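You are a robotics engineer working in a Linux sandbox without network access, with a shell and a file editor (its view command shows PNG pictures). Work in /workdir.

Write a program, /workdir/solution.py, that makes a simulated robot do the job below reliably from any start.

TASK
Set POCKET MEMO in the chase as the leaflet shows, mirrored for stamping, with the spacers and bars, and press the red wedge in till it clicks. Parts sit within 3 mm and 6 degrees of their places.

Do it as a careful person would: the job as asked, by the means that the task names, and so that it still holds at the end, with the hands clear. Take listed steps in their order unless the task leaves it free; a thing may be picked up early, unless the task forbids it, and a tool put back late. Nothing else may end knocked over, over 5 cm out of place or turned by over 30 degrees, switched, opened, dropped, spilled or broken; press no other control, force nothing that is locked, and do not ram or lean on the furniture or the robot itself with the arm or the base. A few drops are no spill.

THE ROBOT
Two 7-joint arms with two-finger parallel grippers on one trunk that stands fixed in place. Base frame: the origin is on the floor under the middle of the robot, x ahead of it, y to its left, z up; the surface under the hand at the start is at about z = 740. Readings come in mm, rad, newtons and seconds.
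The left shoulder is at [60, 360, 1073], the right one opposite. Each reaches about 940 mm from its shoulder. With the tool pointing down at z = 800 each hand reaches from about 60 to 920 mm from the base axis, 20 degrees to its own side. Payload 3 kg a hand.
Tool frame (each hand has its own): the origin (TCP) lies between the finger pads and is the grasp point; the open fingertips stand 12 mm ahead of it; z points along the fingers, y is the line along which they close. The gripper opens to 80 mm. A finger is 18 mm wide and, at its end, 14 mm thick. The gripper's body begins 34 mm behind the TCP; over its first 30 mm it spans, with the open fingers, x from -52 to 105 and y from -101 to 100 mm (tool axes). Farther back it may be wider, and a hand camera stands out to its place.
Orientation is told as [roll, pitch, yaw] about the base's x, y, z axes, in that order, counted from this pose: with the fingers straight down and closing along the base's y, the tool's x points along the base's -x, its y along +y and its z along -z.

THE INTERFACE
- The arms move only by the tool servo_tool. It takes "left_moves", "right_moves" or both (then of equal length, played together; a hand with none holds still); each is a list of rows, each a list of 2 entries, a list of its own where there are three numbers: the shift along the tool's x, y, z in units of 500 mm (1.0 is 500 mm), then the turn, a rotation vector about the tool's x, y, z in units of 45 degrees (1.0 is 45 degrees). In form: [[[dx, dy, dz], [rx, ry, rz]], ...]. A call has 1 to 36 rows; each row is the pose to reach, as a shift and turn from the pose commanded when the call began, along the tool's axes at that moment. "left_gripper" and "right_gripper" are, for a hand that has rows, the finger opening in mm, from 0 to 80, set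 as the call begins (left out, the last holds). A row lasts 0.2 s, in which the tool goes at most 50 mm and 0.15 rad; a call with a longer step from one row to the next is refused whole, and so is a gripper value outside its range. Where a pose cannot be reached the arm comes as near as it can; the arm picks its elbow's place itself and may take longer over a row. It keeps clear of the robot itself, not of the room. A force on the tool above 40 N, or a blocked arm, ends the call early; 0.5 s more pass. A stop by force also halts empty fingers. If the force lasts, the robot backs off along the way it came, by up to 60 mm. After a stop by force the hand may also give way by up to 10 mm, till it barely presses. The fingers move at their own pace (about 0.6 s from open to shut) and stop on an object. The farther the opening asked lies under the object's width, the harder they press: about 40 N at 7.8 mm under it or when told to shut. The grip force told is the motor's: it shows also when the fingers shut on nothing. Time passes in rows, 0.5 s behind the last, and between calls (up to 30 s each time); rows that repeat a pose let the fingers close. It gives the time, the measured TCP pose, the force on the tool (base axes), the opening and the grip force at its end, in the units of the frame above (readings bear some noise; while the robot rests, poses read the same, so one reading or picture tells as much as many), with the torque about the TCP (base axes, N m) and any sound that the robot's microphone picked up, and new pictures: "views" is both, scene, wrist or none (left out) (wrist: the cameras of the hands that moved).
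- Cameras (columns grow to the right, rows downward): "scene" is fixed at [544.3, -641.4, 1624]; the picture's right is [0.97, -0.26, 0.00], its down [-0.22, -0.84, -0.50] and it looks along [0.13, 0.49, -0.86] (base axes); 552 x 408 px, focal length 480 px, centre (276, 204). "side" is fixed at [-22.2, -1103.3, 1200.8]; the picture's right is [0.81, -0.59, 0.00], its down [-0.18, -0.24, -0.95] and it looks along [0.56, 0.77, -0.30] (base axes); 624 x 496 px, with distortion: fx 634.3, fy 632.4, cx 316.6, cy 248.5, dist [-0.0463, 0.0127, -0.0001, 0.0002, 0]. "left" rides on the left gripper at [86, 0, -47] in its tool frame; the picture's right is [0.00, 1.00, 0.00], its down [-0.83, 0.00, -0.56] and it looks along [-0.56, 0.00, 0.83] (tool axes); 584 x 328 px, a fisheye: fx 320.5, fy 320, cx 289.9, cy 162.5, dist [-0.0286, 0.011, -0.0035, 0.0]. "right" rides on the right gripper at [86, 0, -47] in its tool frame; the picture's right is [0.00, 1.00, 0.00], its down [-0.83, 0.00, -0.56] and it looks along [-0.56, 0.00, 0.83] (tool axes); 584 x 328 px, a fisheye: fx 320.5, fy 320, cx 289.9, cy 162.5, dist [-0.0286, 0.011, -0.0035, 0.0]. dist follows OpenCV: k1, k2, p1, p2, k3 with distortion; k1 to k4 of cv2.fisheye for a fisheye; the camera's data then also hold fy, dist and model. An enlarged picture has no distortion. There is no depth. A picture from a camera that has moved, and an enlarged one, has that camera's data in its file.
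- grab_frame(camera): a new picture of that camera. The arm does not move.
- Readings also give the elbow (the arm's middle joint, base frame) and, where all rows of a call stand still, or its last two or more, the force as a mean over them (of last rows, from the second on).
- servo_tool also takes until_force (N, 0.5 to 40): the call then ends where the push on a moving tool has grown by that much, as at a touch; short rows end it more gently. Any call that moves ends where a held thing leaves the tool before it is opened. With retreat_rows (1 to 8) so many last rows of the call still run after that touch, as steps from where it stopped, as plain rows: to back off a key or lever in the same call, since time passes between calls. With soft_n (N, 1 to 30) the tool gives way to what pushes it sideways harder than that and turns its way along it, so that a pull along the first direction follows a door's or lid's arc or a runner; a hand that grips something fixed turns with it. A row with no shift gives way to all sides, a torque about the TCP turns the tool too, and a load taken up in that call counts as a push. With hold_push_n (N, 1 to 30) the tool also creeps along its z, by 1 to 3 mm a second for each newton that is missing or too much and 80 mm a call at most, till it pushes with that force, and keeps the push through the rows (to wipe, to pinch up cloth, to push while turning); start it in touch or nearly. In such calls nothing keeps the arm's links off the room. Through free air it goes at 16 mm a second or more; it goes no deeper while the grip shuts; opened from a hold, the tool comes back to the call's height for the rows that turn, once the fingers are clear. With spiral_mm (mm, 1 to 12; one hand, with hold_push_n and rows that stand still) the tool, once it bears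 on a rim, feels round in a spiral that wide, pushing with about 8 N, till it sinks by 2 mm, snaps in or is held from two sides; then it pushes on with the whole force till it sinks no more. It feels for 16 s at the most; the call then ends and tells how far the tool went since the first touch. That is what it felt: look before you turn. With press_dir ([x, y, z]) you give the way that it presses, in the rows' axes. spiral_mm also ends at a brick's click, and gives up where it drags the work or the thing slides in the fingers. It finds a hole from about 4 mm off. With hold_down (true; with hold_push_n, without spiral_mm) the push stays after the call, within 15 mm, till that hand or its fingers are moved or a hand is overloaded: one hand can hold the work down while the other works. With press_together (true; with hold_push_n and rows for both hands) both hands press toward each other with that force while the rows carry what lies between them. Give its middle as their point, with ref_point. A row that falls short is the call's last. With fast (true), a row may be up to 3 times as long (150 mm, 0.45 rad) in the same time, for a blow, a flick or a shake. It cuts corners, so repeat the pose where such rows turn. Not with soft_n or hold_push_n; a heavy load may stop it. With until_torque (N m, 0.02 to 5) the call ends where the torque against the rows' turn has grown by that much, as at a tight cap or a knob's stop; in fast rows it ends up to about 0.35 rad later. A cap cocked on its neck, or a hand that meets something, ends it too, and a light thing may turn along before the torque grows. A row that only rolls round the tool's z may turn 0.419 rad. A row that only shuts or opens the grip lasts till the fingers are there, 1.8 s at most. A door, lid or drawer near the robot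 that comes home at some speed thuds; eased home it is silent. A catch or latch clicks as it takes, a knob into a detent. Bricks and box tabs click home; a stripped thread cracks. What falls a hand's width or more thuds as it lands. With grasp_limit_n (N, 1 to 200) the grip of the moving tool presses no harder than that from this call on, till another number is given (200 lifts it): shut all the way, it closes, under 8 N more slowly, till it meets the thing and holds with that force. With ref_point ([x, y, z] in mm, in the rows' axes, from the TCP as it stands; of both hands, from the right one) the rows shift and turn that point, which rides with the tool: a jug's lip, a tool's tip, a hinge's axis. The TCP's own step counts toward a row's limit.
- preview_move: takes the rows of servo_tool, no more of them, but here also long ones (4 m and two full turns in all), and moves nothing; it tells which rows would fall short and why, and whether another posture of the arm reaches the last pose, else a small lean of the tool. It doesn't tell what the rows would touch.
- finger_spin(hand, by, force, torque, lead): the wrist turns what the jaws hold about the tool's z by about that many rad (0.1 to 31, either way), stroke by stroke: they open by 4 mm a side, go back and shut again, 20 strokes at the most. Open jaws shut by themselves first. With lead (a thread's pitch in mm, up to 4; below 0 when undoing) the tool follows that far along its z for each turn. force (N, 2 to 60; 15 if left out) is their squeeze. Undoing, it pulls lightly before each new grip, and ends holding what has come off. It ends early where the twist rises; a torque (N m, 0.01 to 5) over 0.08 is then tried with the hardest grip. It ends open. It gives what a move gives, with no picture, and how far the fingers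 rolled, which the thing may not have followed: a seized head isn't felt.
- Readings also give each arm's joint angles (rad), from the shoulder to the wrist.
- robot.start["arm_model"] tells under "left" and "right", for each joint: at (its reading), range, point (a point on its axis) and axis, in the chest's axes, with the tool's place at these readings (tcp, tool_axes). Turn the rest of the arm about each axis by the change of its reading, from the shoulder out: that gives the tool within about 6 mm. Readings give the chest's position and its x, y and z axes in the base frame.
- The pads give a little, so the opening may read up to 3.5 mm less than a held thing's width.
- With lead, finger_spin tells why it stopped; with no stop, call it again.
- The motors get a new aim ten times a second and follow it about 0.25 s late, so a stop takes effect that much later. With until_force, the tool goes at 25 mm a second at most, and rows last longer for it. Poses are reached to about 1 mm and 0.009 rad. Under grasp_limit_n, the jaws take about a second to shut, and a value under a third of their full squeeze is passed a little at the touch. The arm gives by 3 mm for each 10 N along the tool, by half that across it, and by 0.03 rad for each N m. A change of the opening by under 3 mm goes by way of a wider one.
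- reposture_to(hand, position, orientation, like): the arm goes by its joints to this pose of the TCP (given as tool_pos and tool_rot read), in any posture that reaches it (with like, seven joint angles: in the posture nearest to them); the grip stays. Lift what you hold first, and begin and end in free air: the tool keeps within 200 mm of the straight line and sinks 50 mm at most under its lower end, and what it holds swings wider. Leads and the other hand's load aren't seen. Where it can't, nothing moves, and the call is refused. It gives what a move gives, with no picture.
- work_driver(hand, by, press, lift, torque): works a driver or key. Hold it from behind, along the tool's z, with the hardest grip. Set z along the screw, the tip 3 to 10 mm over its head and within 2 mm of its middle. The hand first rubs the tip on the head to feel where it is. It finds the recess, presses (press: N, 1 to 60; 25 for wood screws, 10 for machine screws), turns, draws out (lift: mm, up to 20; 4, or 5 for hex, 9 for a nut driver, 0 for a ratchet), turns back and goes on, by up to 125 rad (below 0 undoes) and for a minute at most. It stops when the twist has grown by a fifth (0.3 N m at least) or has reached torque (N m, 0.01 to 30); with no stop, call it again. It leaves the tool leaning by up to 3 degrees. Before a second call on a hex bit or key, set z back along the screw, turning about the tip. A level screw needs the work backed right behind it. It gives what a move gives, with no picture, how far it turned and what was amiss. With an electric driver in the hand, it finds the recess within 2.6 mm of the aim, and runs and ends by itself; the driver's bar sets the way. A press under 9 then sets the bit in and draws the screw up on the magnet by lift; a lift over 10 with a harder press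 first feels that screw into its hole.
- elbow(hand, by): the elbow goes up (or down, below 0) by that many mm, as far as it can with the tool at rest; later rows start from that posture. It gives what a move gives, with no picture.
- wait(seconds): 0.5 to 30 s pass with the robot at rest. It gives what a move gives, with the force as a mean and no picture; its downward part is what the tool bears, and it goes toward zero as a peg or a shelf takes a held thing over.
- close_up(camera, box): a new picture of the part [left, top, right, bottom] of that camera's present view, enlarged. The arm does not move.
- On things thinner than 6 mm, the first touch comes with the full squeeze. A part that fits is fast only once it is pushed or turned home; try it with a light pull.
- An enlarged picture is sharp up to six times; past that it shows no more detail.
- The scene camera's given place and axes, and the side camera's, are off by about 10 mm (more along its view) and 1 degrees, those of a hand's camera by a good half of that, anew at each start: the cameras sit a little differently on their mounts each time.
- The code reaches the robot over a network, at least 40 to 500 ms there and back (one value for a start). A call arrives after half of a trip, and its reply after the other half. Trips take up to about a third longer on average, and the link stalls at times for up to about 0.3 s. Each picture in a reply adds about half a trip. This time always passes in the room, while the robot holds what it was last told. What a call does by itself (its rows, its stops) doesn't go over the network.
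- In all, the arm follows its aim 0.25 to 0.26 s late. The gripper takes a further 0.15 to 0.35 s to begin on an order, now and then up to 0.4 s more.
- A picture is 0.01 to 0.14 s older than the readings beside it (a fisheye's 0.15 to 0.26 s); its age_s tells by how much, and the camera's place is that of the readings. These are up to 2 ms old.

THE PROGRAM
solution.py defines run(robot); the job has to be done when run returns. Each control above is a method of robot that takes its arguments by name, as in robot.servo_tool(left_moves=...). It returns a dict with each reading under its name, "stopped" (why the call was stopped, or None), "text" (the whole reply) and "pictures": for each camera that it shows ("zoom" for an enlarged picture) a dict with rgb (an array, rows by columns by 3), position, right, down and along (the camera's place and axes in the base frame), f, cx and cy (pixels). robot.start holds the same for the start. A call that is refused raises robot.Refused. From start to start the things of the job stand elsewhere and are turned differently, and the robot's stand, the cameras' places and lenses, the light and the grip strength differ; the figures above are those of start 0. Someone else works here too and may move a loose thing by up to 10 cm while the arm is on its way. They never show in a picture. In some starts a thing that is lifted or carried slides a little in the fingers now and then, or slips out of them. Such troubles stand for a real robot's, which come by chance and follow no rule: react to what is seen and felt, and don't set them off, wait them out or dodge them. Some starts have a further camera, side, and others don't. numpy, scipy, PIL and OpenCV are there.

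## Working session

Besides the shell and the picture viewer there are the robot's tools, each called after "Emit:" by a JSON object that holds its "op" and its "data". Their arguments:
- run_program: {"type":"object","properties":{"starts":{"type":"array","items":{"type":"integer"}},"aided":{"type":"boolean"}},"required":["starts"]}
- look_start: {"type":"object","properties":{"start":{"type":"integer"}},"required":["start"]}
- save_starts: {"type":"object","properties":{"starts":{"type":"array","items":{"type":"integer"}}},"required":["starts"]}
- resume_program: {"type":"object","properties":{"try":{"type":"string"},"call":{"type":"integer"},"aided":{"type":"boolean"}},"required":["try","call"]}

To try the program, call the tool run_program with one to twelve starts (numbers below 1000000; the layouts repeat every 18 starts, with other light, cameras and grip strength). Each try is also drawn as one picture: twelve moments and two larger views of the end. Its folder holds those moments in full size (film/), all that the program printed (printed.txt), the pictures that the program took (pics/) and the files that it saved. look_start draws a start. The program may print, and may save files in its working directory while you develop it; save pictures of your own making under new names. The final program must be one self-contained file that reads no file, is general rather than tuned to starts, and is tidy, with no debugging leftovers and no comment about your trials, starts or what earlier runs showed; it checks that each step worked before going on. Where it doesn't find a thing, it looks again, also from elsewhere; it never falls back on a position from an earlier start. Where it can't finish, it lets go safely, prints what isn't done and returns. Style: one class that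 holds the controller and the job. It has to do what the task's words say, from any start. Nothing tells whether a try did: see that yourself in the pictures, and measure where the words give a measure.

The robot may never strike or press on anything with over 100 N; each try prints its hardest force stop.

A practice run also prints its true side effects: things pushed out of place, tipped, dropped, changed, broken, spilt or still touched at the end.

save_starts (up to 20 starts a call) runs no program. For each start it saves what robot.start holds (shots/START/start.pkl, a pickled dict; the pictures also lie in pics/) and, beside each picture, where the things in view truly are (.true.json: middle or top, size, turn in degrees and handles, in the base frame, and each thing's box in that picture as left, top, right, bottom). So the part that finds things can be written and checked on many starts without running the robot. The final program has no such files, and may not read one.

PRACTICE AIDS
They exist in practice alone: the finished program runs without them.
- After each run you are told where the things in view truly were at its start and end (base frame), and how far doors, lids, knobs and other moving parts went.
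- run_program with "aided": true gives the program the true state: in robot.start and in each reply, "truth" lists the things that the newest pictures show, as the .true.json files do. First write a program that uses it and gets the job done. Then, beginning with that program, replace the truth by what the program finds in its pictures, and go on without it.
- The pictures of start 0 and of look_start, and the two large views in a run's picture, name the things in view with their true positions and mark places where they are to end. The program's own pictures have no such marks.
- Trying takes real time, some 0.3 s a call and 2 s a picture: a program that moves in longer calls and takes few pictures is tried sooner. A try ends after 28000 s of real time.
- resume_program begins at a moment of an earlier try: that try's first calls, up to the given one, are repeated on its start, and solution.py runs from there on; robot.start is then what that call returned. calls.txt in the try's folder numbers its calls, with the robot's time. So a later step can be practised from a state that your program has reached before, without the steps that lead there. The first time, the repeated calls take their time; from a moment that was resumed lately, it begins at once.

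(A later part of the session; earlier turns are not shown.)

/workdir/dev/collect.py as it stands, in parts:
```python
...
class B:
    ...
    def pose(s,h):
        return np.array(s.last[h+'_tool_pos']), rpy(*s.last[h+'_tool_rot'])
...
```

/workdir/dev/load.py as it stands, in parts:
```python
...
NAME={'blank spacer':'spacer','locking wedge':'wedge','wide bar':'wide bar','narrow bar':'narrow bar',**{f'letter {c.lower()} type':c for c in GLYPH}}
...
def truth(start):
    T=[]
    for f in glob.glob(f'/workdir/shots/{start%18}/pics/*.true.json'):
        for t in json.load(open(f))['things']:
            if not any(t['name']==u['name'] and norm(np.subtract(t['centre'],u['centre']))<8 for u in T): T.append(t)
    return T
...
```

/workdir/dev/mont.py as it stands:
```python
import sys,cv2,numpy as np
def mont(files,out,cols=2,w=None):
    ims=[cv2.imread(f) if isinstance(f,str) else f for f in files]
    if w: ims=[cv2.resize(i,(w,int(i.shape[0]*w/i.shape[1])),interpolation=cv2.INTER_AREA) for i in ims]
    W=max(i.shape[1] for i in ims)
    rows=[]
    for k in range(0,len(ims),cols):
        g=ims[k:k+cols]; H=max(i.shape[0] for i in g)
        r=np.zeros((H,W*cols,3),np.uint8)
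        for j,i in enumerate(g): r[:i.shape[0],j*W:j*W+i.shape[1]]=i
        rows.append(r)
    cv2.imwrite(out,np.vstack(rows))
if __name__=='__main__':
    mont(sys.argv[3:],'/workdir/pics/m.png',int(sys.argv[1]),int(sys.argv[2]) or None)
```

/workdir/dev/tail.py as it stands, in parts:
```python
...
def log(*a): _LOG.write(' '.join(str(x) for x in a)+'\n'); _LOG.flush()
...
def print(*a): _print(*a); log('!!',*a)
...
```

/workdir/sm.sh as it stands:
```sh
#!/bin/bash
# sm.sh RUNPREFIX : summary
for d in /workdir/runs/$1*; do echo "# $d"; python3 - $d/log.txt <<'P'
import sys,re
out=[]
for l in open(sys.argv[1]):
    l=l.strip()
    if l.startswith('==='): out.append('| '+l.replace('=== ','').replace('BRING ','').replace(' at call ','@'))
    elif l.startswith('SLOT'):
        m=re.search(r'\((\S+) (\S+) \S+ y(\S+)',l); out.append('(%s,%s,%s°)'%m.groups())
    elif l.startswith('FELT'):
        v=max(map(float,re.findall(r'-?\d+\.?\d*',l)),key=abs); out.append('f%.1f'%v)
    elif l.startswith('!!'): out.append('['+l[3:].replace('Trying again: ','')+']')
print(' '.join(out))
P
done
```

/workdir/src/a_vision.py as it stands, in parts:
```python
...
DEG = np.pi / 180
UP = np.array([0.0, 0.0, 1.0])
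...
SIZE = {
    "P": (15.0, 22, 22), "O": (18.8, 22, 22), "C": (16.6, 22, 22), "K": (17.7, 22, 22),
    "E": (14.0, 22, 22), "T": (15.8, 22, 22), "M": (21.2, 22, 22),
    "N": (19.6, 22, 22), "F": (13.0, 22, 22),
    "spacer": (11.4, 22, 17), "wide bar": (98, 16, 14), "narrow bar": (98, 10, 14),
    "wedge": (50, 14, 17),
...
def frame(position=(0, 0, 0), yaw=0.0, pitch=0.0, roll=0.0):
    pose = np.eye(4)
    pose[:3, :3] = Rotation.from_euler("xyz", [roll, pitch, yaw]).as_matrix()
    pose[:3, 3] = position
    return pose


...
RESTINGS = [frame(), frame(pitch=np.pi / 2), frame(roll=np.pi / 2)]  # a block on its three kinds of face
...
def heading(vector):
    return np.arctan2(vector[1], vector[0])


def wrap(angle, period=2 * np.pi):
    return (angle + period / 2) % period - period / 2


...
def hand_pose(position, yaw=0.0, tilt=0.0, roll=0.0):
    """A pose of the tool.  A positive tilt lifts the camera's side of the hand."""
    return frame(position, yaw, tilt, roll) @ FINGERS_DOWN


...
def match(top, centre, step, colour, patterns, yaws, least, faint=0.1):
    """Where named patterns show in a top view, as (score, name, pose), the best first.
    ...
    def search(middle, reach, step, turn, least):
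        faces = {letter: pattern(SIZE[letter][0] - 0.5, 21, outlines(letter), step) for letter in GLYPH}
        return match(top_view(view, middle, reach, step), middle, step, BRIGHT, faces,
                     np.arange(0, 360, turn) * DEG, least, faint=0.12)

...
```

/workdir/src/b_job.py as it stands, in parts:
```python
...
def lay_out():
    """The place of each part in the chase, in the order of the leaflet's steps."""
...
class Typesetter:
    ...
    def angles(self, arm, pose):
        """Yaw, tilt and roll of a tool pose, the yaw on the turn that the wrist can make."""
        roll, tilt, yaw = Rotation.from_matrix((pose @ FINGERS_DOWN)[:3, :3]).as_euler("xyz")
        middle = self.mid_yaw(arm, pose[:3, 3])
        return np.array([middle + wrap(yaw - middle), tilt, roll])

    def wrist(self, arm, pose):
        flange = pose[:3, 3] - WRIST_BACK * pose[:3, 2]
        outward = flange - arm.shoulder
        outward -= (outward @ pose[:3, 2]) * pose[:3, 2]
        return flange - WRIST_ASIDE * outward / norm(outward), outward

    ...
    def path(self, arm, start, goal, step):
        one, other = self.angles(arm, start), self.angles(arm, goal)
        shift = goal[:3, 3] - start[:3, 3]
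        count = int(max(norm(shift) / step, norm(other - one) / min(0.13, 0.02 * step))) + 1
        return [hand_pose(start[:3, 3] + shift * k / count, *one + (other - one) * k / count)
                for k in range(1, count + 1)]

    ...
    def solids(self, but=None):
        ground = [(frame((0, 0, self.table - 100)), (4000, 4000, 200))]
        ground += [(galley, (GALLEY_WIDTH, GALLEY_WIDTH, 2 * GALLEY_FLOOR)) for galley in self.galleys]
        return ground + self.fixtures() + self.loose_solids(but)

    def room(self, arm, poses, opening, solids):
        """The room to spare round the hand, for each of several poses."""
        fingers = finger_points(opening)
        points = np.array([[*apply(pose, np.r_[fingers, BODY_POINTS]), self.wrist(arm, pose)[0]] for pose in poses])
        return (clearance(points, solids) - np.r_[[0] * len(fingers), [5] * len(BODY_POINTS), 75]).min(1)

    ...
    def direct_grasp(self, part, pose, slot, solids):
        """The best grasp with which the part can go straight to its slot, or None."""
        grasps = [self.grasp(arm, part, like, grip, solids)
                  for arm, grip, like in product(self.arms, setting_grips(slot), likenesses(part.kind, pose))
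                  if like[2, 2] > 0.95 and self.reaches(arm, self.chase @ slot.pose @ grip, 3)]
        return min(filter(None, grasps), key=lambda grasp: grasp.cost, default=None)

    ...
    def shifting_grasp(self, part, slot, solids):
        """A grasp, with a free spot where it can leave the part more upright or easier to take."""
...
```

Emit:
{"op": "run_program", "data": {"starts": [0,1,3,4], "aided": true}}

```text
start 0: the program ran to its end; ended at 1214 s after 636 calls; force stops 0; side effects: none; picture: runs/024_start0/film.png
truly, at the start (base frame, mm): letter p type middle [583.0, -154.0, 752.0], turned 12.0 degrees; letter o type middle [937.0, -380.0, 752.0], turned -124.0 degrees; letter c type middle [855.0, -12.0, 752.0], turned 173.0 degrees; letter k type middle [834.0, -441.0, 752.0], turned -73.0 degrees; letter e type middle [535.0, -13.0, 752.0], turned 36.0 degrees; letter t type middle [686.0, -414.0, 752.0], turned 72.0 degrees; blank spacer middle [619.0, -373.0, 748.0], turned -37.0 degrees; letter m type middle [552.0, -71.0, 752.0], turned -179.0 degrees; letter e type middle [688.0, 342.0, 752.0], turned -59.0 degrees; letter m type middle [601.0, -37.0, 752.0], turned 62.0 degrees; letter o type middle [599.0, -332.0, 752.0], turned 123.0 degrees; blank spacer middle [736.0, 299.0, 748.0], turned 177.0 degrees; wide bar middle [637.0, 278.0, 747.0], turned 146.0 degrees; narrow bar middle [654.0, -480.0, 747.0], turned 174.0 degrees; locking wedge middle [744.0, -425.0, 748.0], turned -37.0 degrees; type galley middle [750.0, 115.0, 744.0], turned -90.0 degrees
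truly, at the end (base frame, mm): letter p type middle [752.0, -122.0, 760.0], turned -90.0 degrees; letter o type middle [937.0, -380.0, 752.0], turned -124.0 degrees; letter c type middle [752.0, -88.0, 760.0], turned -90.0 degrees; letter k type middle [752.0, -71.0, 760.0], turned -90.0 degrees; letter e type middle [752.0, -55.0, 760.0], turned -90.0 degrees; letter t type middle [752.0, -39.0, 760.0], turned -90.0 degrees; blank spacer middle [714.0, -124.0, 756.0], turned 90.0 degrees; letter m type middle [714.0, -72.0, 760.0], turned -90.0 degrees; letter e type middle [714.0, -90.0, 760.0], turned -90.0 degrees; letter m type middle [714.0, -108.0, 760.0], turned -90.0 degrees; letter o type middle [752.0, -105.0, 760.0], turned 90.0 degrees; blank spacer middle [736.0, 299.0, 748.0], turned 177.0 degrees; wide bar middle [733.0, -79.0, 755.0], turned -90.0 degrees; narrow bar middle [654.0, -480.0, 747.0], turned 174.0 degrees; locking wedge middle [744.0, -425.0, 748.0], turned -37.0 degrees
Trying again: the T met something on its way into the chase.
Trying again: the wide bar cannot be gripped where it lies.
Trying again: the wide bar cannot be gripped where it lies.
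Trying again: the O cannot be gripped where it lies.
Trying again: the O cannot be gripped where it lies.
Trying again: the O cannot be gripped where it lies.
Trying again: the O cannot be gripped where it lies.
Trying again: the O cannot be gripped where it lies.
Trying again: the O cannot be gripped where it lies.
Trying again: the O cannot be gripped where it lies.
Trying again: the O cannot be gripped where it lies.
Trying again: the O cannot be gripped where it lies.
Trying again: the O cannot be gripped where it lies.
Stopped, as a step failed again and again. Not set: O, spacer, narrow bar, wedge. The wedge is not locked.

start 1: the program ran to its end; ended at 1328 s after 680 calls; force stops 0; side effects: none; picture: runs/024_start1/film.png
truly, at the start (base frame, mm): letter p type middle [790.0, -503.0, 752.0], turned 170.0 degrees; letter o type middle [756.0, -81.0, 752.0], turned 144.0 degrees; letter c type middle [575.0, 182.0, 752.0], turned -80.0 degrees; letter k type middle [748.0, -474.0, 752.0], turned 91.0 degrees; letter e type middle [585.0, 234.0, 752.0], turned -87.0 degrees; letter t type middle [709.0, -351.0, 756.0], turned -145.0 degrees; blank spacer middle [628.0, -460.0, 748.0], turned -115.0 degrees; letter m type middle [610.0, 103.0, 756.0], turned -91.0 degrees; letter e type middle [721.0, 204.0, 752.0], turned 110.0 degrees; letter m type middle [491.0, 200.0, 752.0], turned 3.0 degrees; letter o type middle [480.0, -169.0, 752.0], turned 27.0 degrees; blank spacer middle [709.0, 122.0, 752.0], turned 96.0 degrees; wide bar middle [489.0, -96.0, 747.0], turned -27.0 degrees; narrow bar middle [607.0, -579.0, 747.0], turned -99.0 degrees; locking wedge middle [703.0, -467.0, 748.0], turned 95.0 degrees; type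 galley middle [652.0, 58.0, 744.0], turned -90.0 degrees
truly, at the end (base frame, mm): letter p type middle [652.0, -172.0, 760.0], turned -91.0 degrees; letter o type middle [614.0, -98.0, 760.0], turned 89.0 degrees; letter c type middle [652.0, -137.0, 760.0], turned -91.0 degrees; letter k type middle [652.0, -120.0, 760.0], turned -91.0 degrees; letter e type middle [653.0, -104.0, 760.0], turned -91.0 degrees; letter t type middle [653.0, -89.0, 760.0], turned -91.0 degrees; blank spacer middle [630.0, -459.0, 748.0], turned -111.0 degrees; letter m type middle [614.0, -157.0, 760.0], turned -91.0 degrees; letter e type middle [614.0, -139.0, 760.0], turned -91.0 degrees; letter m type middle [614.0, -121.0, 760.0], turned -91.0 degrees; letter o type middle [652.0, -155.0, 760.0], turned 89.0 degrees; blank spacer middle [613.0, -173.0, 756.0], turned 89.0 degrees; wide bar middle [633.0, -130.0, 755.0], turned 89.0 degrees; narrow bar middle [607.0, -579.0, 747.0], turned -99.0 degrees; locking wedge middle [703.0, -467.0, 748.0], turned 95.0 degrees; letter f type middle [612.0, -253.0, 756.0], turned -94.0 degrees
Trying again: the left hand was stopped on its way.
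Trying again: the spacer met something on its way into the chase.
Trying again: the spacer met something on its way into the chase.
Trying again: the spacer met something on its way into the chase.
Trying again: the spacer met something on its way into the chase.
Trying again: the spacer met something on its way into the chase.
Trying again: the spacer met something on its way into the chase.
Trying again: the spacer met something on its way into the chase.
Trying again: the spacer met something on its way into the chase.
Trying again: the spacer met something on its way into the chase.
Trying again: the spacer met something on its way into the chase.
Stopped, as a step failed again and again. Not set: spacer, narrow bar, wedge. The wedge is not locked.

start 3: the program ran to its end; ended at 1264 s after 569 calls; force stops 0; side effects: none; picture: runs/024_start3/film.png
truly, at the start (base frame, mm): letter p type middle [776.0, -405.0, 752.0], turned 165.0 degrees; letter o type middle [767.0, -459.0, 752.0], turned -50.0 degrees; letter c type middle [634.0, 263.0, 752.0], turned 0.0 degrees; letter k type middle [507.0, -339.0, 752.0], turned -52.0 degrees; letter e type middle [480.0, 45.0, 752.0], turned -129.0 degrees; letter t type middle [527.0, -63.0, 752.0], turned -94.0 degrees; blank spacer middle [720.0, -318.0, 752.0], turned 171.0 degrees; letter m type middle [460.0, -48.0, 752.0], turned -45.0 degrees; letter e type middle [731.0, -138.0, 752.0], turned -175.0 degrees; letter m type middle [372.0, 63.0, 752.0], turned -176.0 degrees; letter o type middle [461.0, -293.0, 752.0], turned 122.0 degrees; blank spacer middle [511.0, -174.0, 748.0], turned -158.0 degrees; wide bar middle [435.0, 305.0, 747.0], turned 22.0 degrees; narrow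 bar middle [658.0, -440.0, 747.0], turned -23.0 degrees; locking wedge middle [495.0, -415.0, 748.0], turned 35.0 degrees; letter f type middle [595.0, -220.0, 756.0], turned -95.0 degrees
truly, at the end (base frame, mm): letter p type middle [653.0, -122.0, 760.0], turned -90.0 degrees; letter o type middle [653.0, -105.0, 760.0], turned -90.0 degrees; letter c type middle [653.0, -87.0, 760.0], turned -90.0 degrees; letter k type middle [653.0, -70.0, 760.0], turned -90.0 degrees; letter e type middle [653.0, -54.0, 760.0], turned -90.0 degrees; letter t type middle [653.0, -38.0, 760.0], turned -90.0 degrees; blank spacer middle [615.0, -124.0, 756.0], turned -90.0 degrees; letter m type middle [615.0, -107.0, 760.0], turned -90.0 degrees; letter e type middle [615.0, -90.0, 760.0], turned -90.0 degrees; letter m type middle [615.0, -72.0, 760.0], turned -90.0 degrees; letter o type middle [615.0, -52.0, 760.0], turned -90.0 degrees; blank spacer middle [615.0, -36.0, 756.0], turned 90.0 degrees; wide bar middle [634.0, -79.0, 755.0], turned -90.0 degrees; narrow bar middle [599.0, -80.0, 755.0], turned -90.0 degrees; locking wedge middle [586.0, -80.0, 757.0], turned -90.0 degrees; letter f type middle [595.0, -220.0, 756.0], turned -95.0 degrees
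Trying again: the spacer met something on its way into the chase.
Trying again: the wedge found nothing to rest against.
The wedge has clicked; all is in place.

start 4: the program ran to its end; ended at 944 s after 484 calls; force stops 0; side effects: none; picture: runs/024_start4/film.png
truly, at the start (base frame, mm): letter p type middle [823.0, -310.0, 752.0], turned 109.0 degrees; letter o type middle [602.0, -463.0, 752.0], turned -120.0 degrees; letter c type middle [573.0, 110.0, 756.0], turned 170.0 degrees; letter k type middle [481.0, -457.0, 752.0], turned -99.0 degrees; letter e type middle [448.0, 53.0, 752.0], turned 47.0 degrees; letter t type middle [646.0, -487.0, 752.0], turned 38.0 degrees; blank spacer middle [643.0, -286.0, 752.0], turned -145.0 degrees; letter m type middle [443.0, 99.0, 752.0], turned -69.0 degrees; letter e type middle [490.0, 82.0, 752.0], turned -125.0 degrees; letter m type middle [512.0, -56.0, 752.0], turned -76.0 degrees; letter o type middle [722.0, -324.0, 756.0], turned 28.0 degrees; blank spacer middle [741.0, -143.0, 748.0], turned -140.0 degrees; wide bar middle [479.0, 150.0, 747.0], turned -176.0 degrees; narrow bar middle [483.0, -165.0, 747.0], turned -40.0 degrees; locking wedge middle [830.0, -492.0, 748.0], turned 113.0 degrees; letter n type middle [705.0, 65.0, 756.0], turned -96.0 degrees
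truly, at the end (base frame, mm): letter p type middle [652.0, -172.0, 760.0], turned -90.0 degrees; letter o type middle [602.0, -463.0, 752.0], turned -120.0 degrees; letter c type middle [652.0, -137.0, 760.0], turned -90.0 degrees; letter k type middle [652.0, -120.0, 760.0], turned -90.0 degrees; letter e type middle [652.0, -104.0, 760.0], turned -90.0 degrees; letter t type middle [652.0, -88.0, 760.0], turned -90.0 degrees; blank spacer middle [643.0, -286.0, 752.0], turned -145.0 degrees; letter m type middle [440.0, 107.0, 751.0], turned -56.0 degrees; letter e type middle [614.0, -140.0, 760.0], turned -90.0 degrees; letter m type middle [614.0, -157.0, 760.0], turned -90.0 degrees; letter o type middle [652.0, -155.0, 760.0], turned 90.0 degrees; blank spacer middle [614.0, -174.0, 756.0], turned 90.0 degrees; wide bar middle [633.0, -130.0, 755.0], turned 90.0 degrees; narrow bar middle [483.0, -165.0, 747.0], turned -40.0 degrees; locking wedge middle [830.0, -492.0, 748.0], turned 113.0 degrees; letter f type middle [595.0, -270.0, 756.0], turned -95.0 degrees
Trying again: the right hand was stopped on its way.
Trying again: the right hand was stopped on its way.
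Stopped, as the M is nowhere to be seen. Not set: M, O, spacer, narrow bar, wedge. The wedge is not locked.
```

```bash
cd /workdir && ./sm.sh 024
```

```text
# /workdir/runs/024_start0
| P@63 f-0.4 (-0.3,0.1,0.3°) | O@86 f0.1 (-0.3,0.0,0.8°) | C@110 | C@127 f-0.2 (-0.2,0.1,-0.1°) | K@153 f0.1 (-0.1,-0.4,0.3°) | E@175 f-0.4 (0.0,0.2,-0.3°) | T@198 f0.8 [the T met something on its way into the chase.] | T@223 f0.6 (-1.2,0.1,0.3°) | wide bar@250 [the wide bar cannot be gripped where it lies.] | wide bar@260 [the wide bar cannot be gripped where it lies.] | wide bar@266 | wide bar@364 f0.6 (-1.0,0.3,0.1°) | spacer@397 f0.6 (-1.7,0.1,0.1°) | M@427 | M@444 f-0.2 (-0.2,-0.1,0.3°) | E@470 | E@488 f0.3 (-0.6,-0.1,0.2°) | M@516 f0.0 (-0.3,-0.0,0.1°) | O@543 [the O cannot be gripped where it lies.] | O@581 [the O cannot be gripped where it lies.] | O@587 [the O cannot be gripped where it lies.] | O@593 [the O cannot be gripped where it lies.] | O@599 [the O cannot be gripped where it lies.] | O@605 [the O cannot be gripped where it lies.] | O@611 [the O cannot be gripped where it lies.] | O@617 [the O cannot be gripped where it lies.] | O@623 [the O cannot be gripped where it lies.] | O@629 [the O cannot be gripped where it lies.] [Stopped, as a step failed again and again. Not set: O, spacer, narrow bar, wedge. The wedge is not locked.]
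# /workdir/runs/024_start1
| P@63 f0.2 (-0.5,-0.2,0.1°) | O@86 f0.3 (-0.2,-0.4,1.2°) | C@108 f-0.6 (0.3,0.0,0.4°) | K@131 f0.1 (0.0,-0.0,-0.2°) | E@157 f0.1 (0.4,-0.3,0.1°) | T@182 f0.9 (-0.8,0.1,-0.1°) | wide bar@210 f0.2 (-0.9,0.4,0.0°) | spacer@241 | spacer@259 | spacer@276 f-0.8 (0.3,0.4,0.4°) | M@304 f-0.2 (0.2,-0.1,-0.2°) | E@332 | E@348 [the left hand was stopped on its way.] | E@360 f0.3 (0.4,0.3,-0.2°) | M@389 f-0.7 (-0.4,0.1,-0.0°) | O@418 f2.4 (-1.7,0.0,-0.0°) | spacer@446 f-0.3 [the spacer met something on its way into the chase.] | spacer@473 [the spacer met something on its way into the chase.] | spacer@497 [the spacer met something on its way into the chase.] | spacer@520 [the spacer met something on its way into the chase.] | spacer@541 f0.3 [the spacer met something on its way into the chase.] | spacer@567 [the spacer met something on its way into the chase.] | spacer@589 [the spacer met something on its way into the chase.] | spacer@611 [the spacer met something on its way into the chase.] | spacer@632 [the spacer met something on its way into the chase.] | spacer@656 [the spacer met something on its way into the chase.] [Stopped, as a step failed again and again. Not set: spacer, narrow bar, wedge. The wedge is not locked.]
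# /workdir/runs/024_start3
| P@63 f-0.1 (-0.3,0.1,0.1°) | O@85 f-1.0 (-0.2,-0.1,0.8°) | C@107 f-0.2 (0.3,0.1,0.2°) | K@131 | K@148 f0.7 (-0.1,0.0,-0.4°) | E@170 f-1.1 (-0.2,-0.1,-0.1°) | T@192 f0.3 (-1.3,-0.0,0.9°) | wide bar@217 | wide bar@236 f-1.9 (-0.9,0.4,0.1°) | spacer@268 f-0.0 (-0.4,-0.0,0.1°) | M@295 f0.7 (-0.1,-0.1,0.3°) | E@322 f-0.3 (-0.3,-0.1,0.5°) | M@351 f-1.1 (-0.8,-0.1,-0.0°) | O@380 | O@396 f-0.1 (-0.1,-0.2,-0.2°) | spacer@422 f0.3 [the spacer met something on its way into the chase.] | spacer@446 f0.6 (-1.1,0.0,0.4°) | narrow bar@474 f-0.1 (0.4,-0.9,-0.5°) | wedge@499 | wedge@515 [the wedge found nothing to rest against.] | wedge@538 f-1.0 (0.1,-0.7,-0.2°) | PRESS@561 [The wedge has clicked; all is in place.]
# /workdir/runs/024_start4
| P@63 | P@79 f0.2 (-0.4,-0.1,0.1°) | O@102 f0.4 (-0.3,-0.1,0.0°) | C@125 f-1.0 (0.3,-1.3,-0.0°) | K@151 | K@168 f-0.1 (-0.3,0.1,0.1°) | E@190 f0.2 (-0.3,-0.1,0.8°) | T@213 | T@230 f0.8 (-1.3,-0.4,-0.3°) | wide bar@255 f-0.4 (0.7,0.2,0.1°) | spacer@285 | spacer@302 f0.6 (-0.5,-0.0,0.7°) | M@329 [the right hand was stopped on its way.] | M@344 [the right hand was stopped on its way.] | M@358 f-0.3 (-0.7,-0.2,0.0°) | E@388 f-0.2 (0.4,0.1,-0.4°) | M@418 [Stopped, as the M is nowhere to be seen. Not set: M, O, spacer, narrow bar, wedge. The wedge is not locked.]
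```

```bash
cd /workdir && cat > seg.sh <<'E'
#!/bin/bash
# seg.sh RUN FROMCALL TOCALL [grep regex]
python3 - "$@" <<'P'
import sys,re,os
run,a,b=sys.argv[1],int(sys.argv[2]),int(sys.argv[3]); pat=sys.argv[4] if len(sys.argv)>4 else '.'; n=0
for l in open(f'/workdir/runs/{run}/log.txt'):
    m=re.match(r'\s*(?:fit)?\[(\d+)\]',l)
    if m: n=int(m.group(1))
    if a<n<=b and re.search(pat,l) and not re.search(os.environ.get('X','refit_chase|park| examine'),l): print(re.sub(r' +',' ',l.rstrip())[:int(os.environ.get('W',170))])
P
E
chmod +x seg.sh; ./seg.sh 024_start1 418 473 'take O|view_held|set_sort|feel|release|SLOT|refit'; ./seg.sh 024_start1 473 520 'view_held|STOP'; echo; ./seg.sh 024_start3 422 446 'view_held|set_sort|feel';./seg.sh 024_start3 515 538 'view_held|set_wedge|feel'; echo; ./seg.sh 024_start0 198 223 'view_held|set_sort|feel'
```

```text
 fit[425] take O (755.8 -81.2 750.5 y-35.6 p0.2 r0.0) d[-0.4 0.2 0. ] share 0.84/0.66/63 true [756.0, -81.0] z[740.0, 763.0] y144.0 t0
 fit[432] view_held O (613.5 -102.7 802.1 y-90.3 p1.0 r0.3) d[-0.2 0.1 0.5] share 0.91/0.73/44 true [614.0, -103.0] z[791.0, 814.0] y90.0 t0
[434] t821 r set_sort (604.6 -93.5 801.8 y89.9 p1.1 r-0.0) e[-0.6 0.1 0.3] F[0.2, 0.4, -1.0] w21.6
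[435] t824 r set_sort (604.6 -93.5 776.1 y89.9 p1.1 r-0.0) e[ 0.8 0.2 -0.9] F[0.6, 0.3, 0.2] w21.6
[436] t826 r feel (604.6 -104.0 776.1 y89.9 p1.1 r-0.0) e[-0.1 6.9 -0.7] F[-0.6, -0.1, -1.0] w21.6 STOP row 9 (right hand): touch
[437] t828 r set_sort (604.6 -97.4 776.1 y89.9 p1.1 r-0.0) e[0. 0.1 0.3] F[-0.1, -0.6, -0.4] w21.6
[438] t830 r release (604.6 -97.4 776.1 y89.9 p1.1 r-0.0) e[0. 0.1 0.3] F[-0.2, 0.3, -0.1] w27.5
[439] t831 r release (604.6 -97.4 788.3 y89.9 p1.1 r-0.0) e[-0.3 -0.9 0.3] F[-0.7, -0.3, 0.0] w27.5
 SLOT O (-1.7 0.0 0.1 y-0.0 p0.0 r-0.0) ('vs true', [-0.6, 0.3], 90.0, 0, [748.0, 771.0])
 fit[458] view_held spacer (612.9 -85.0 804.9 y-90.3 p1.6 r0.1) d[-0.2 1.4 -0.7] share 0.90/0.60/29 true [613.0, -86.0] z[797.0, 814.0] y88.0 t0
[460] t872 r set_sort (589.6 -81.6 798.1 y90.0 p1.5 r-0.2) e[ 0. -0.6 1.3] F[0.4, 0.7, -0.8] w20.8
[461] t873 r set_sort (589.6 -81.6 798.1 y90.0 p1.5 r-0.2) e[-0.7 0.1 0. ] F[0.5, 0.6, 0.4] w20.8
[462] t876 r set_sort (589.6 -81.6 775.7 y90.0 p1.5 r-0.2) e[-0.9 -0.4 -1. ] F[1.0, 0.5, -0.1] w20.8
[463] t878 r feel (589.6 -74.3 775.7 y90.0 p1.5 r-0.2) e[-0.1 -4.8 -0.8] F[0.3, -1.6, -0.5] w20.8 STOP row 7 (right hand): touch
[464] t879 r set_sort (589.6 -79.0 775.7 y90.0 p1.5 r-0.2) e[-0.7 -0.1 0.9] F[0.0, -1.2, -0.1] w20.8
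[465] t880 r set_sort (589.6 -79.0 775.7 y90.0 p1.5 r-0.2) e[ 0.2 -0.1 -0.8] F[0.8, -3.0, 0.3] w20.8
[466] t881 r set_sort (589.6 -79.0 775.7 y90.0 p1.5 r-0.2) e[-0.6 0.1 0.1] F[0.4, -1.1, -0.2] w20.8
[467] t883 r set_sort (602.3 -79.5 775.7 y90.0 p1.5 r-0.2) e[-9.8 1.2 -0. ] F[-0.6, -1.9, 0.7] w20.8 STOP row 5 (right hand): touch
 fit[488] view_held spacer (611.9 -84.5 801.3 y-90.2 p0.4 r0.1) d[-0.2 1.1 -3.7] share 0.97/0.63/29 true [612.0, -84.0] z[793.0, 810.0] y90.0 t2
[491] t931 r set_sort (591.0 -81.7 775.4 y89.4 p0.5 r0.0) e[-0. -0. 6.4] F[-0.6, -0.2, -0.7] w21.0 STOP row 9 (right hand): touch
[495] t944 r put_down (628.2 -463.7 765.0 y-112.4 p0.6 r0.0) e[-1.6 -1.2 1.3] F[-1.2, -1.0, 0.1] w21.0 STOP row 10 (right hand): touch
 fit[510] view_held spacer (614.8 -86.1 802.4 y-90.8 p-0.5 r-0.0) d[-0.1 2.3 -1.8] share 1.00/0.64/29 true [615.0, -88.0] z[795.0, 812.0] y89.0 t0
[514] t978 r set_sort (590.7 -81.8 775.4 y89.4 p-0.2 r-0.1) e[-0.6 -0.3 6.9] F[-1.2, 0.6, -0.3] w21.0 STOP row 10 (right hand): touch
[518] t991 r put_down (626.2 -465.5 764.1 y-112.8 p-0.2 r-0.0) e[-1.3 -0.7 1.1] F[0.1, 0.1, 0.6] w21.0 STOP row 10 (right hand): touch

 fit[434] view_held spacer (613.4 -36.5 802.7 y-89.7 p-1.1 r0.1) d[-0.3 1.2 -0.3] share 0.97/0.62/29 true [614.0, -38.0] z[795.0, 812.0] y90.0 t0
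[436] t967 r set_sort (589.8 -32.7 798.3 y90.0 p-1.0 r0.2) e[-0.1 -0.5 0.2] F[-0.4, 0.1, 0.1] w21.0
[437] t970 r set_sort (589.8 -32.7 775.8 y90.0 p-1.0 r0.2) e[ 0.1 -0.5 -0.8] F[0.0, -0.5, 0.0] w21.0
[438] t973 r feel (589.8 -24.3 775.8 y90.0 p-1.0 r0.2) e[ 0.8 -4.1 -0.5] F[-0.5, 0.3, 0.2] w21.0 STOP row 11 (right hand): touch
[439] t974 r set_sort (589.8 -28.5 775.8 y90.0 p-1.0 r0.2) e[-0.5 0.4 0.5] F[-0.1, 0.7, 0.0] w21.0
[440] t976 r set_sort (602.5 -28.9 775.8 y90.0 p-1.0 r0.2) e[-12.4 0.7 -0.4] F[-0.2, -1.2, -0.7] w21.0 STOP row 3 (right hand): touch
 fit[528] view_held wedge (590.7 -79.7 804.7 y-89.6 p-0.4 r-0.0) d[ 5. -0.1 -3. ] share 0.84/0.63/37 true [586.0, -80.0] z[798.0, 816.0] y-90.0 t1
[530] t1172 r set_wedge (576.0 -79.4 795.4 y-0.3 p0.4 r0.3) e[ 0. 0.3 -0.7] F[0.0, -0.2, -0.9] w49.0
[531] t1174 r set_wedge (576.0 -79.4 780.8 y-0.3 p0.4 r0.3) e[ 0.4 0.4 -0.1] F[-0.1, 0.3, 0.2] w49.0
[532] t1178 r feel (585.5 -79.5 780.8 y-0.3 p0.4 r0.3) e[-0.8 0.5 -0.5] F[0.8, -0.3, 0.3] w49.0

 fit[210] view_held T (752.1 -40.4 801.6 y-90.1 p0.5 r-0.1) d[-0.5 0.6 -0. ] share 0.84/0.69/45 true [752.0, -41.0] z[790.0, 814.0] y-90.0 t0
[212] t413 r set_sort (728.5 -37.5 801.9 y90.0 p0.3 r-0.3) e[ 1.1 -0.2 0. ] F[-0.4, -0.8, -0.5] w21.2
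[213] t414 r set_sort (728.5 -37.5 801.9 y90.0 p0.3 r-0.3) e[ 0. 0.1 -0.5] F[0.0, -0.6, -0.1] w21.2
[214] t417 r set_sort (728.5 -37.5 776.2 y90.0 p0.3 r-0.3) e[-0.1 -0.8 0.3] F[-0.1, -0.6, 0.1] w21.2
[215] t420 r feel (728.5 -28.8 776.2 y90.0 p0.3 r-0.3) e[-0.4 -3.6 -0.2] F[-1.3, -0.4, -0.9] w21.2 STOP row 12 (right hand): touch
[216] t421 r set_sort (728.5 -32.4 776.2 y90.0 p0.3 r-0.3) e[-0.2 0.2 0.5] F[0.6, -0.4, -1.1] w21.2
[217] t423 r set_sort (750.2 -32.9 776.2 y90.0 p0.3 r-0.3) e[-19.5 0.8 0.4] F[-1.3, -2.5, -0.1] w21.2 STOP row 4 (right hand): touch
```

```bash
cd /workdir && cat > dev/st.py <<'E'
import sys,pickle,time,glob,json
src=open('/workdir/src/a_vision.py').read()+open('/workdir/src/b_job.py').read()
exec(compile(src,'sol','exec'))
np.set_printoptions(suppress=True,linewidth=200,precision=2)
def job(run,n):
    s=Typesetter.__new__(Typesetter); vars(s).update(pickle.load(open(f'/workdir/runs/{run}/state{n:04d}.pkl','rb'))); return s
def _p(pose):
    r,p,y=Rotation.from_matrix(pose[:3,:3]).as_euler('xyz')/DEG
    return f'({pose[0,3]:.1f} {pose[1,3]:.1f} {pose[2,3]:.1f} y{y:.1f} p{p:.1f} r{r:.1f})'
E
./seg.sh 024_start0 250 366 'fit|STOCK|FIX|!!|===' | cut -c1-220; python3 - <<'E'
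import sys; sys.path.insert(0,'dev')
from st import *
s=job('024_start0',587); part=[p for p in s.parts if p.kind=='O'][0]; arm=s.arms[0]
print([(p.kind,round(p.score,2),_p(p.pose)) for p in s.parts if p.score>.5])
for axis,way in product((0,1),(-1,1)):
  r=[]
  for tilt in (-42,-28,-14,0,14,28,42):
    tool=hand_pose(part.pose[:3,3]+9*UP, heading(way*part.pose[:,axis])-np.pi/2, tilt*DEG)
    w,o=s.wrist(arm,tool); r.append((tilt,int(norm(w-arm.shoulder)),int(wrap(heading(-o@tool[:3,:3])+arm.side*45*DEG)/DEG),round(s.room(arm,[tool],36,s.solids(part))[0])))
  print(axis,way,r)
E
```

```text
 fit[259] recognise wide bar (653.3 -491.2 748.2 y174.0 p0.0 r90.0) d[ 0.4 1.1 -0.1] share 0.56/0.32/64 true [637.0, 278.0] z[740.0, 754.0] y146.0 t0
 fit[259] recognise wide bar (650.6 -492.7 746.5 y173.8 p-0.0 r-180.0) d[-2.3 -0.5 -0.8] share 0.30/0.23/66 true [637.0, 278.0] z[740.0, 754.0] y146.0 t0
!! Trying again: the wide bar cannot be gripped where it lies.
=== BRING wide bar at call 260
 fit[265] recognise wide bar (652.4 -491.0 748.2 y174.0 p0.0 r90.0) d[2. 0.8 0. ] share 0.52/0.31/64 true [637.0, 278.0] z[740.0, 754.0] y146.0 t0
 fit[265] recognise wide bar (653.9 -492.3 746.7 y174.1 p0.0 r-180.0) d[ 3.5 -0.4 -0.5] share 0.28/0.07/36 true [637.0, 278.0] z[740.0, 754.0] y146.0 t0
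!! Trying again: the wide bar cannot be gripped where it lies.
=== BRING wide bar at call 266
 fit[271] recognise wide bar (650.7 -491.7 746.7 y173.8 p-0.0 r90.0) d[ 2. -0.2 -1.5] share 0.24/0.14/42 true [637.0, 278.0] z[740.0, 754.0] y146.0 t0
 fit[271] recognise wide bar (651.0 -492.7 746.4 y173.7 p0.0 r-180.0) d[ 2.3 -1.2 -0.8] share 0.19/0.12/42 true [637.0, 278.0] z[740.0, 754.0] y146.0 t0
STOCK F:0.89@695,-220 M:0.88@552,-71 M:0.86@601,-37 E:0.86@688,342 N:0.86@805,115 O:0.75@937,-380 wedge:0.88@746,-423 spacer:0.70@620,-373 narrow bar:0.70@654,-481 spacer
FIX ['(750.4 -275.7 740.2 y1.0 p0.0 r0.0)', '(749.6 114.4 740.2 y1.0 p0.0 r0.0)'] (897.3 -110.4 740.2 y-94.0 p0.0 r0.0)
 fit[310] recognise wide bar (650.6 -491.2 747.7 y173.1 p-0.1 r90.0) d[ 1.6 0.4 -0.5] share 0.26/0.16/65 true [637.0, 278.0] z[740.0, 754.0] y146.0 t0
 fit[310] recognise wide bar (651.1 -492.2 747.1 y174.5 p-0.0 r-180.0) d[ 2.1 -0.5 -0.1] share 0.03/0.01/37 true [637.0, 278.0] z[740.0, 754.0] y146.0 t0
 fit[317] recognise wide bar (684.8 -80.3 756.1 y90.2 p0.0 r90.0) d[-0.4 -0.8 -0.1] share 0.33/0.24/82 true [637.0, 278.0] z[740.0, 754.0] y146.0 t0
 fit[317] recognise wide bar (686.5 -80.1 754.0 y90.1 p0.0 r180.0) d[ 1.2 -0.7 -1.2] share 0.44/0.33/68 true [637.0, 278.0] z[740.0, 754.0] y146.0 t0
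STOCK F:0.89@695,-220 M:0.87@552,-71 E:0.86@688,342 M:0.86@601,-37 N:0.85@805,115 wedge:0.81@747,-424 narrow bar:0.79@654,-480 spacer:0.77@619,-373 spacer:0.71@735,299 wi
FIX ['(750.4 -275.7 740.2 y1.0 p0.0 r0.0)', '(749.6 114.4 740.2 y1.0 p0.0 r0.0)'] (897.3 -110.4 740.2 y-94.0 p0.0 r0.0)
 fit[353] recognise wide bar (637.7 278.3 745.7 y146.1 p-0.0 r-0.0) d[ 0.1 -0.2 -0.7] share 0.63/0.56/82 true [637.0, 278.0] z[740.0, 754.0] y146.0 t0
 fit[353] recognise wide bar (638.2 278.9 749.1 y146.2 p0.0 r89.9) d[0.6 0.4 1.6] share 0.54/0.41/82 true [637.0, 278.0] z[740.0, 754.0] y146.0 t0
 fit[355] take wide bar (638.1 277.8 745.7 y146.2 p0.0 r-0.0) d[ 0.4 -0.5 0. ] share 0.82/0.66/38 true [637.0, 278.0] z[740.0, 754.0] y146.0 t0
=== BRING wide bar at call 364Traceback (most recent call last):
  File "<stdin>", line 4, in <module>
NameError: name '_p' is not defined. Did you mean: 'np'?
```

View /workdir/runs/024_start3/film.png

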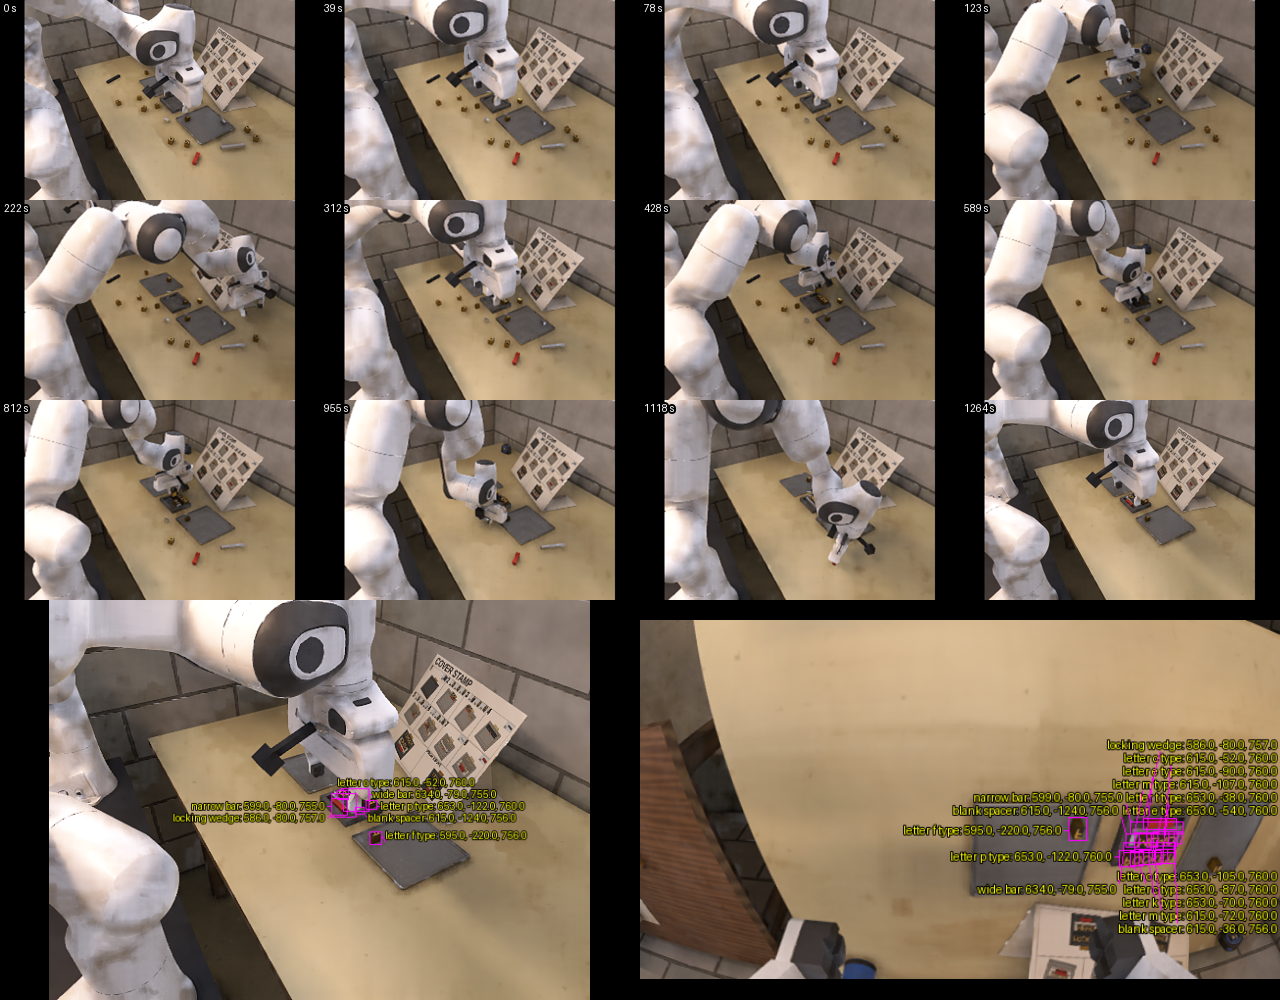

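```bash
cd /workdir && tail -4 runs/024_start3/log.txt | cut -c1-160; grep "inspect" runs/024_start3/log.txt | sed -E 's/.*inspect ([A-Za-z ]+) \(.*share ([^ ]+) .*/\1 \2/' | tr '\n' ';'; echo; sed -i 's/def _p(/def pp(/' dev/st.py; grep -h STOCK runs/024_*/log.txt | sed -E 's/ [A-Z]:0\.[89][0-9]@[-0-9,]+//g'; python3 - <<'E'
import sys; sys.path.insert(0,'dev')
from st import *
s=job('024_start0',587); part=[p for p in s.parts if p.kind=='O'][0]; arm=s.arms[0]
for axis,way in product((0,1),(-1,1)):
  r=[]
  for tilt in (-42,-28,-14,0,14,28,42):
    tool=hand_pose(part.pose[:3,3]+9*UP, heading(way*part.pose[:,axis])-np.pi/2, tilt*DEG)
    w,o=s.wrist(arm,tool); r.append((tilt,int(norm(w-arm.shoulder)),int(wrap(heading(-o@tool[:3,:3])+arm.side*45*DEG)/DEG),round(s.room(arm,[tool],36,s.solids(part))[0])))
  print(axis,way,r)
print([(p.kind,round(p.score,2),pp(p.pose)) for p in s.parts if p.score>.5])
E
```

```text
   fit[567] inspect wedge (585.5 -79.5 756.6 y-90.2 p0.0 r0.0) d[-0.5  0.1  0. ] share 1.00/0.83/26 true [586.0, -80.0] z[748.0, 765.0] y-90.0 t0
!! The wedge has clicked; all is in place.
[568] t1259 r recover (650.6 -79.7 851.5 y0.2 p14.0 r-0.0) e[-0.5 -0.2  0.1] F[0.5, 0.8, 0.4] w80.0 
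[569] t1263 r park (380.0 -390.0 1080.0 y0.0 p0.0 r0.0) e[-1.4  0.4 -0.8] F[0.2, -0.5, -0.4] w80.0 
P 0.71/0.56/48;O 0.66/0.55/50;C 0.58/0.52/45;K 0.56/0.50/43;E 0.55/0.47/47;T 0.72/0.54/36;wide bar 1.00/0.45/17;spacer 0.88/0.78/16;M 0.80/0.69/54;E 0.59/0.52/46;M 0.70/0.61/53;O 0.76/0.67/51;spacer 0.93/0.84/14;narrow bar 0.71/0.61/28;wedge 1.00/0.83/26;
STOCK O:0.74@937,-380 wedge:0.89@746,-423 narrow bar:0.72@654,-481 spacer:0.70@619,-372 spacer:0.68@735,299 wide bar:0.63@638,278 wide bar:0.46@648,-492
STOCK O:0.75@937,-380 wedge:0.88@746,-423 spacer:0.70@620,-373 narrow bar:0.70@654,-481 spacer:0.67@735,299 wide bar:0.64@638,278 wide bar:0.44@654,-493
STOCK wedge:0.81@747,-424 narrow bar:0.79@654,-480 spacer:0.77@619,-373 spacer:0.71@735,299 wide bar:0.65@637,279 wide bar:0.43@651,-467
STOCK O:0.75@937,-381 wedge:0.85@746,-423 spacer:0.73@735,299 narrow bar:0.63@654,-481
STOCK wedge:0.84@703,-466 wide bar:0.78@489,-96 spacer:0.71@709,122 spacer:0.68@628,-461 narrow bar:0.64@607,-580 spacer:0.52@1082,338 spacer:0.49@1077,307 spacer:0.46@1023,346
STOCK spacer:0.84@720,-318 wedge:0.79@495,-415 wide bar:0.75@435,305 spacer:0.71@511,-175 narrow bar:0.68@657,-440 spacer:0.52@1079,365 wide bar:0.47@663,-429 wide bar:0.43@654,-453
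STOCK spacer:0.80@742,-144 wedge:0.79@833,-491 spacer:0.73@643,-286 narrow bar:0.70@484,-166 wide bar:0.67@479,151 spacer:0.50@1083,305 spacer:0.47@1027,346 spacer:0.45@1087,338 wide bar:0.44@495,-159
STOCK wedge:0.79@833,-491 spacer:0.73@643,-286 narrow bar:0.65@483,-165 spacer:0.59@1080,334 spacer:0.47@1083,305 spacer:0.43@1026,346
STOCK narrow bar:0.85@483,-165 spacer:0.79@643,-285 wedge:0.67@833,-491 spacer:0.48@1029,343 spacer:0.45@370,526
0 -1 [(-42, 718, -99, -51), (-28, 734, -88, -48), (-14, 760, -81, -48), (0, 796, -78, -50), (14, 839, -76, -50), (28, 885, -76, -45), (42, 932, -77, -40)]
0 1 [(-42, 932, 102, -40), (-28, 885, 103, -45), (-14, 839, 103, -50), (0, 796, 101, -50), (14, 760, 98, -48), (28, 734, 91, -48), (42, 718, 80, -51)]
1 -1 [(-42, 746, 33, -27), (-28, 756, 24, 0), (-14, 773, 17, -3), (0, 796, 11, -12), (14, 824, 8, -25), (28, 856, 7, -40), (42, 889, 7, -47)]
1 1 [(-42, 889, -172, -58), (-28, 856, -172, -59), (-14, 824, -171, -61), (0, 796, -168, -54), (14, 773, -162, -35), (28, 756, -155, -15), (42, 746, -146, 4)]
[('O', 1.0, '(937.5 -380.0 751.4 y-124.4 p-0.0 r0.0)'), ('F', np.float32(0.89), '(695.1 -219.9 755.2 y-95.0 p0.0 r0.0)'), ('N', np.float32(0.86), '(804.7 115.0 755.2 y-95.0 p0.0 r0.0)'), ('wedge', np.float32(0.85), '(746.1 -423.3 747.3 y142.7 p0.0 r90.0)'), ('spacer', np.float32(0.73), '(735.2 299.4 748.7 y-4.8 p0.0 r-0.0)'), ('narrow bar', np.float32(0.63), '(654.0 -480.6 747.0 y174.1 p-0.0 r0.0)')]
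```

```bash
cd /workdir && cat > dev/plan.py <<'E'
import sys; sys.path.insert(0,'/workdir/dev')
from load import truth,NAME
from st import *
def mk(start):
    T=truth(start); s=job('024_start0',63); s.slots=lay_out(); s.parts=[]; s.galleys=[]; s.leaflet=None; s.table=740.
    for t in T:
        c=np.array(t['centre']); y=t['yaw']*DEG
        if t['name'] in NAME:
            k=NAME[t['name']]; p=frame((*c[:2],t['foot_top_z'][0]+SIZE[k][2]/2),y)
            if t['tilt']>45: p=frame((*c[:2],745.7),y)@RESTINGS[1]
            s.parts.append(SimpleNamespace(kind=k,pose=p,score=1.))
        elif 'galley' in t['name']: s.galleys.append(frame((*c[:2],740),y))
        elif 'chase' in t['name']: s.chase=frame((*c[:2],748),y)@frame((0,-7,0))
        elif 'leaflet' in t['name']: s.leaflet=frame((*c[:2],740),y)@frame((0,-92,0))
    return s
if __name__=='__main__':
  for start in map(int,sys.argv[1:]) if sys.argv[1:] else range(18):
    s=mk(start); out=[]; t0=time.time()
    for slot in s.slots:
        P=[p for p in s.parts if p.kind==slot.kind]
        if not P: out.append(slot.kind+':?'); slot.filled=slot.pose; continue
        part=min(P,key=lambda p:p.pose[0,3]); w=''
        for _ in range(4):
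            sol=s.solids(but=part); g=s.direct_grasp(part,part.pose,slot,sol) or s.shifting_grasp(part,slot,sol)
            if not g: w+=' FAIL'+pp(part.pose); break
            if not g.spot: break
            w+=g.arm.name[0]+str(int(s.angles(g.arm,g.pose@g.grip)[1]/DEG)); part.pose=g.spot.standing
        if w: out.append(slot.kind[:6]+':'+w)
        s.parts=[p for p in s.parts if p is not part]; slot.filled=slot.pose
    print(start,s.chase[:2,3].round(),s.leaflet is not None and s.leaflet[:2,3].round(),*out,f'{time.time()-t0:.0f}s')
E
python3 dev/plan.py
```

```text
0 [720. -80.] False C:r42 wide b:l0 E:l0 M:r0 O: FAIL(937.0 -380.0 751.0 y-124.0 p0.0 r0.0) 0s
1 [720. -80.] False E:l0 E:l0 O: FAIL(756.0 -81.0 751.0 y144.0 p0.0 r0.0) 0s
2 [720. -80.] False O:r28 C:l0 E:l-13 T:r-13 wide b:l0 spacer:l0 E:r0 M:l0 spacer:r0 narrow:r-6 1s
3 [720. -80.] False O:r21 C:l0 K:r6 wide b:l27 E: FAIL(731.0 -138.0 751.0 y-175.0 p0.0 r0.0) wedge:r-13 0s
4 [720. -80.] False K:r14 T:r0 spacer: FAIL(741.0 -143.0 748.5 y-140.0 p0.0 r0.0) 0s
5 [720. -80.] False C:l0 K: FAIL(785.0 -75.0 751.0 y-109.0 p0.0 r0.0) wide b:l0 spacer:l0 M:r0 E:l0 narrow:r21 1s
6 [720. -80.] False P:r0 C:l14 E:l0 wide b:l0 M:l0 E:l0 M:r13 1s
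7 [720. -80.] False P:r21 E:l28 wide b:l0 M:r0 E:l0 M:l0 O: FAIL(685.0 -87.0 751.0 y10.0 p0.0 r0.0) narrow:r49 1s
8 [720. -80.] False P:r-13 C:l0 E:r0 wide b:l0 spacer:l0 M:r21 E:l0 M:l13 O: FAIL(773.0 -77.0 751.0 y-76.0 p0.0 r0.0) 1s
9 [720. -80.] False P:r0 C:l14 wide b:l0 E:l0 M:l0 0s
10 [720. -80.] False P:l-13 C:l0 E:l0 wide b:l0 E:l0 M:l0 0s
11 [570.  70.] False P:r49 K:r0 E:r-13 T:r0 0s
12 [720. -80.] False P: FAIL(688.0 -85.0 751.0 y-17.0 p0.0 r0.0) O:r35 C:r14 E:r0 wide b:l35 spacer:l35 E:l0 M:l0 spacer:r21 1s
13 [720. -80.] False P:r0 O:r7 C:r6 K:r-28 T:r35 wide b:l0 spacer: FAIL(509.0 -9.0 745.7 y0.0 p90.0 r80.0) M:r0 M: FAIL(703.0 -64.0 751.0 y13.0 p0.0 r0.0) 3s
14 [720. -80.] False P:r0 C:l0 K:r0 spacer:l-21 E: FAIL(756.0 -106.0 751.0 y167.0 p0.0 r0.0) O:r34 spacer: FAIL(717.0 -129.0 748.5 y2.0 p0.0 r0.0) wedge:r-6 1s
15 [720. -80.] False C: FAIL(774.0 -67.0 751.0 y-30.0 p0.0 r0.0) E:l0 wide b:l0 M:l0 E:l0 M:r-13 0s
16 [720. -80.] False K:r6 T:r35 wide b:l0 M:l28 wedge:r35 0s
17 [720. -80.] False C:r-20 E:l0 wide b:l-13 E:r-6 M:l0 spacer: FAIL(706.0 -148.0 752.5 y-142.0 p0.0 r0.0) wedge: FAIL(926.0 -240.0 748.5 y129.0 p0.0 r0.0) 1s<sys>:0: UserWarning: Gimbal lock detected. Setting third angle to zero since it is not possible to uniquely determine all angles.
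```

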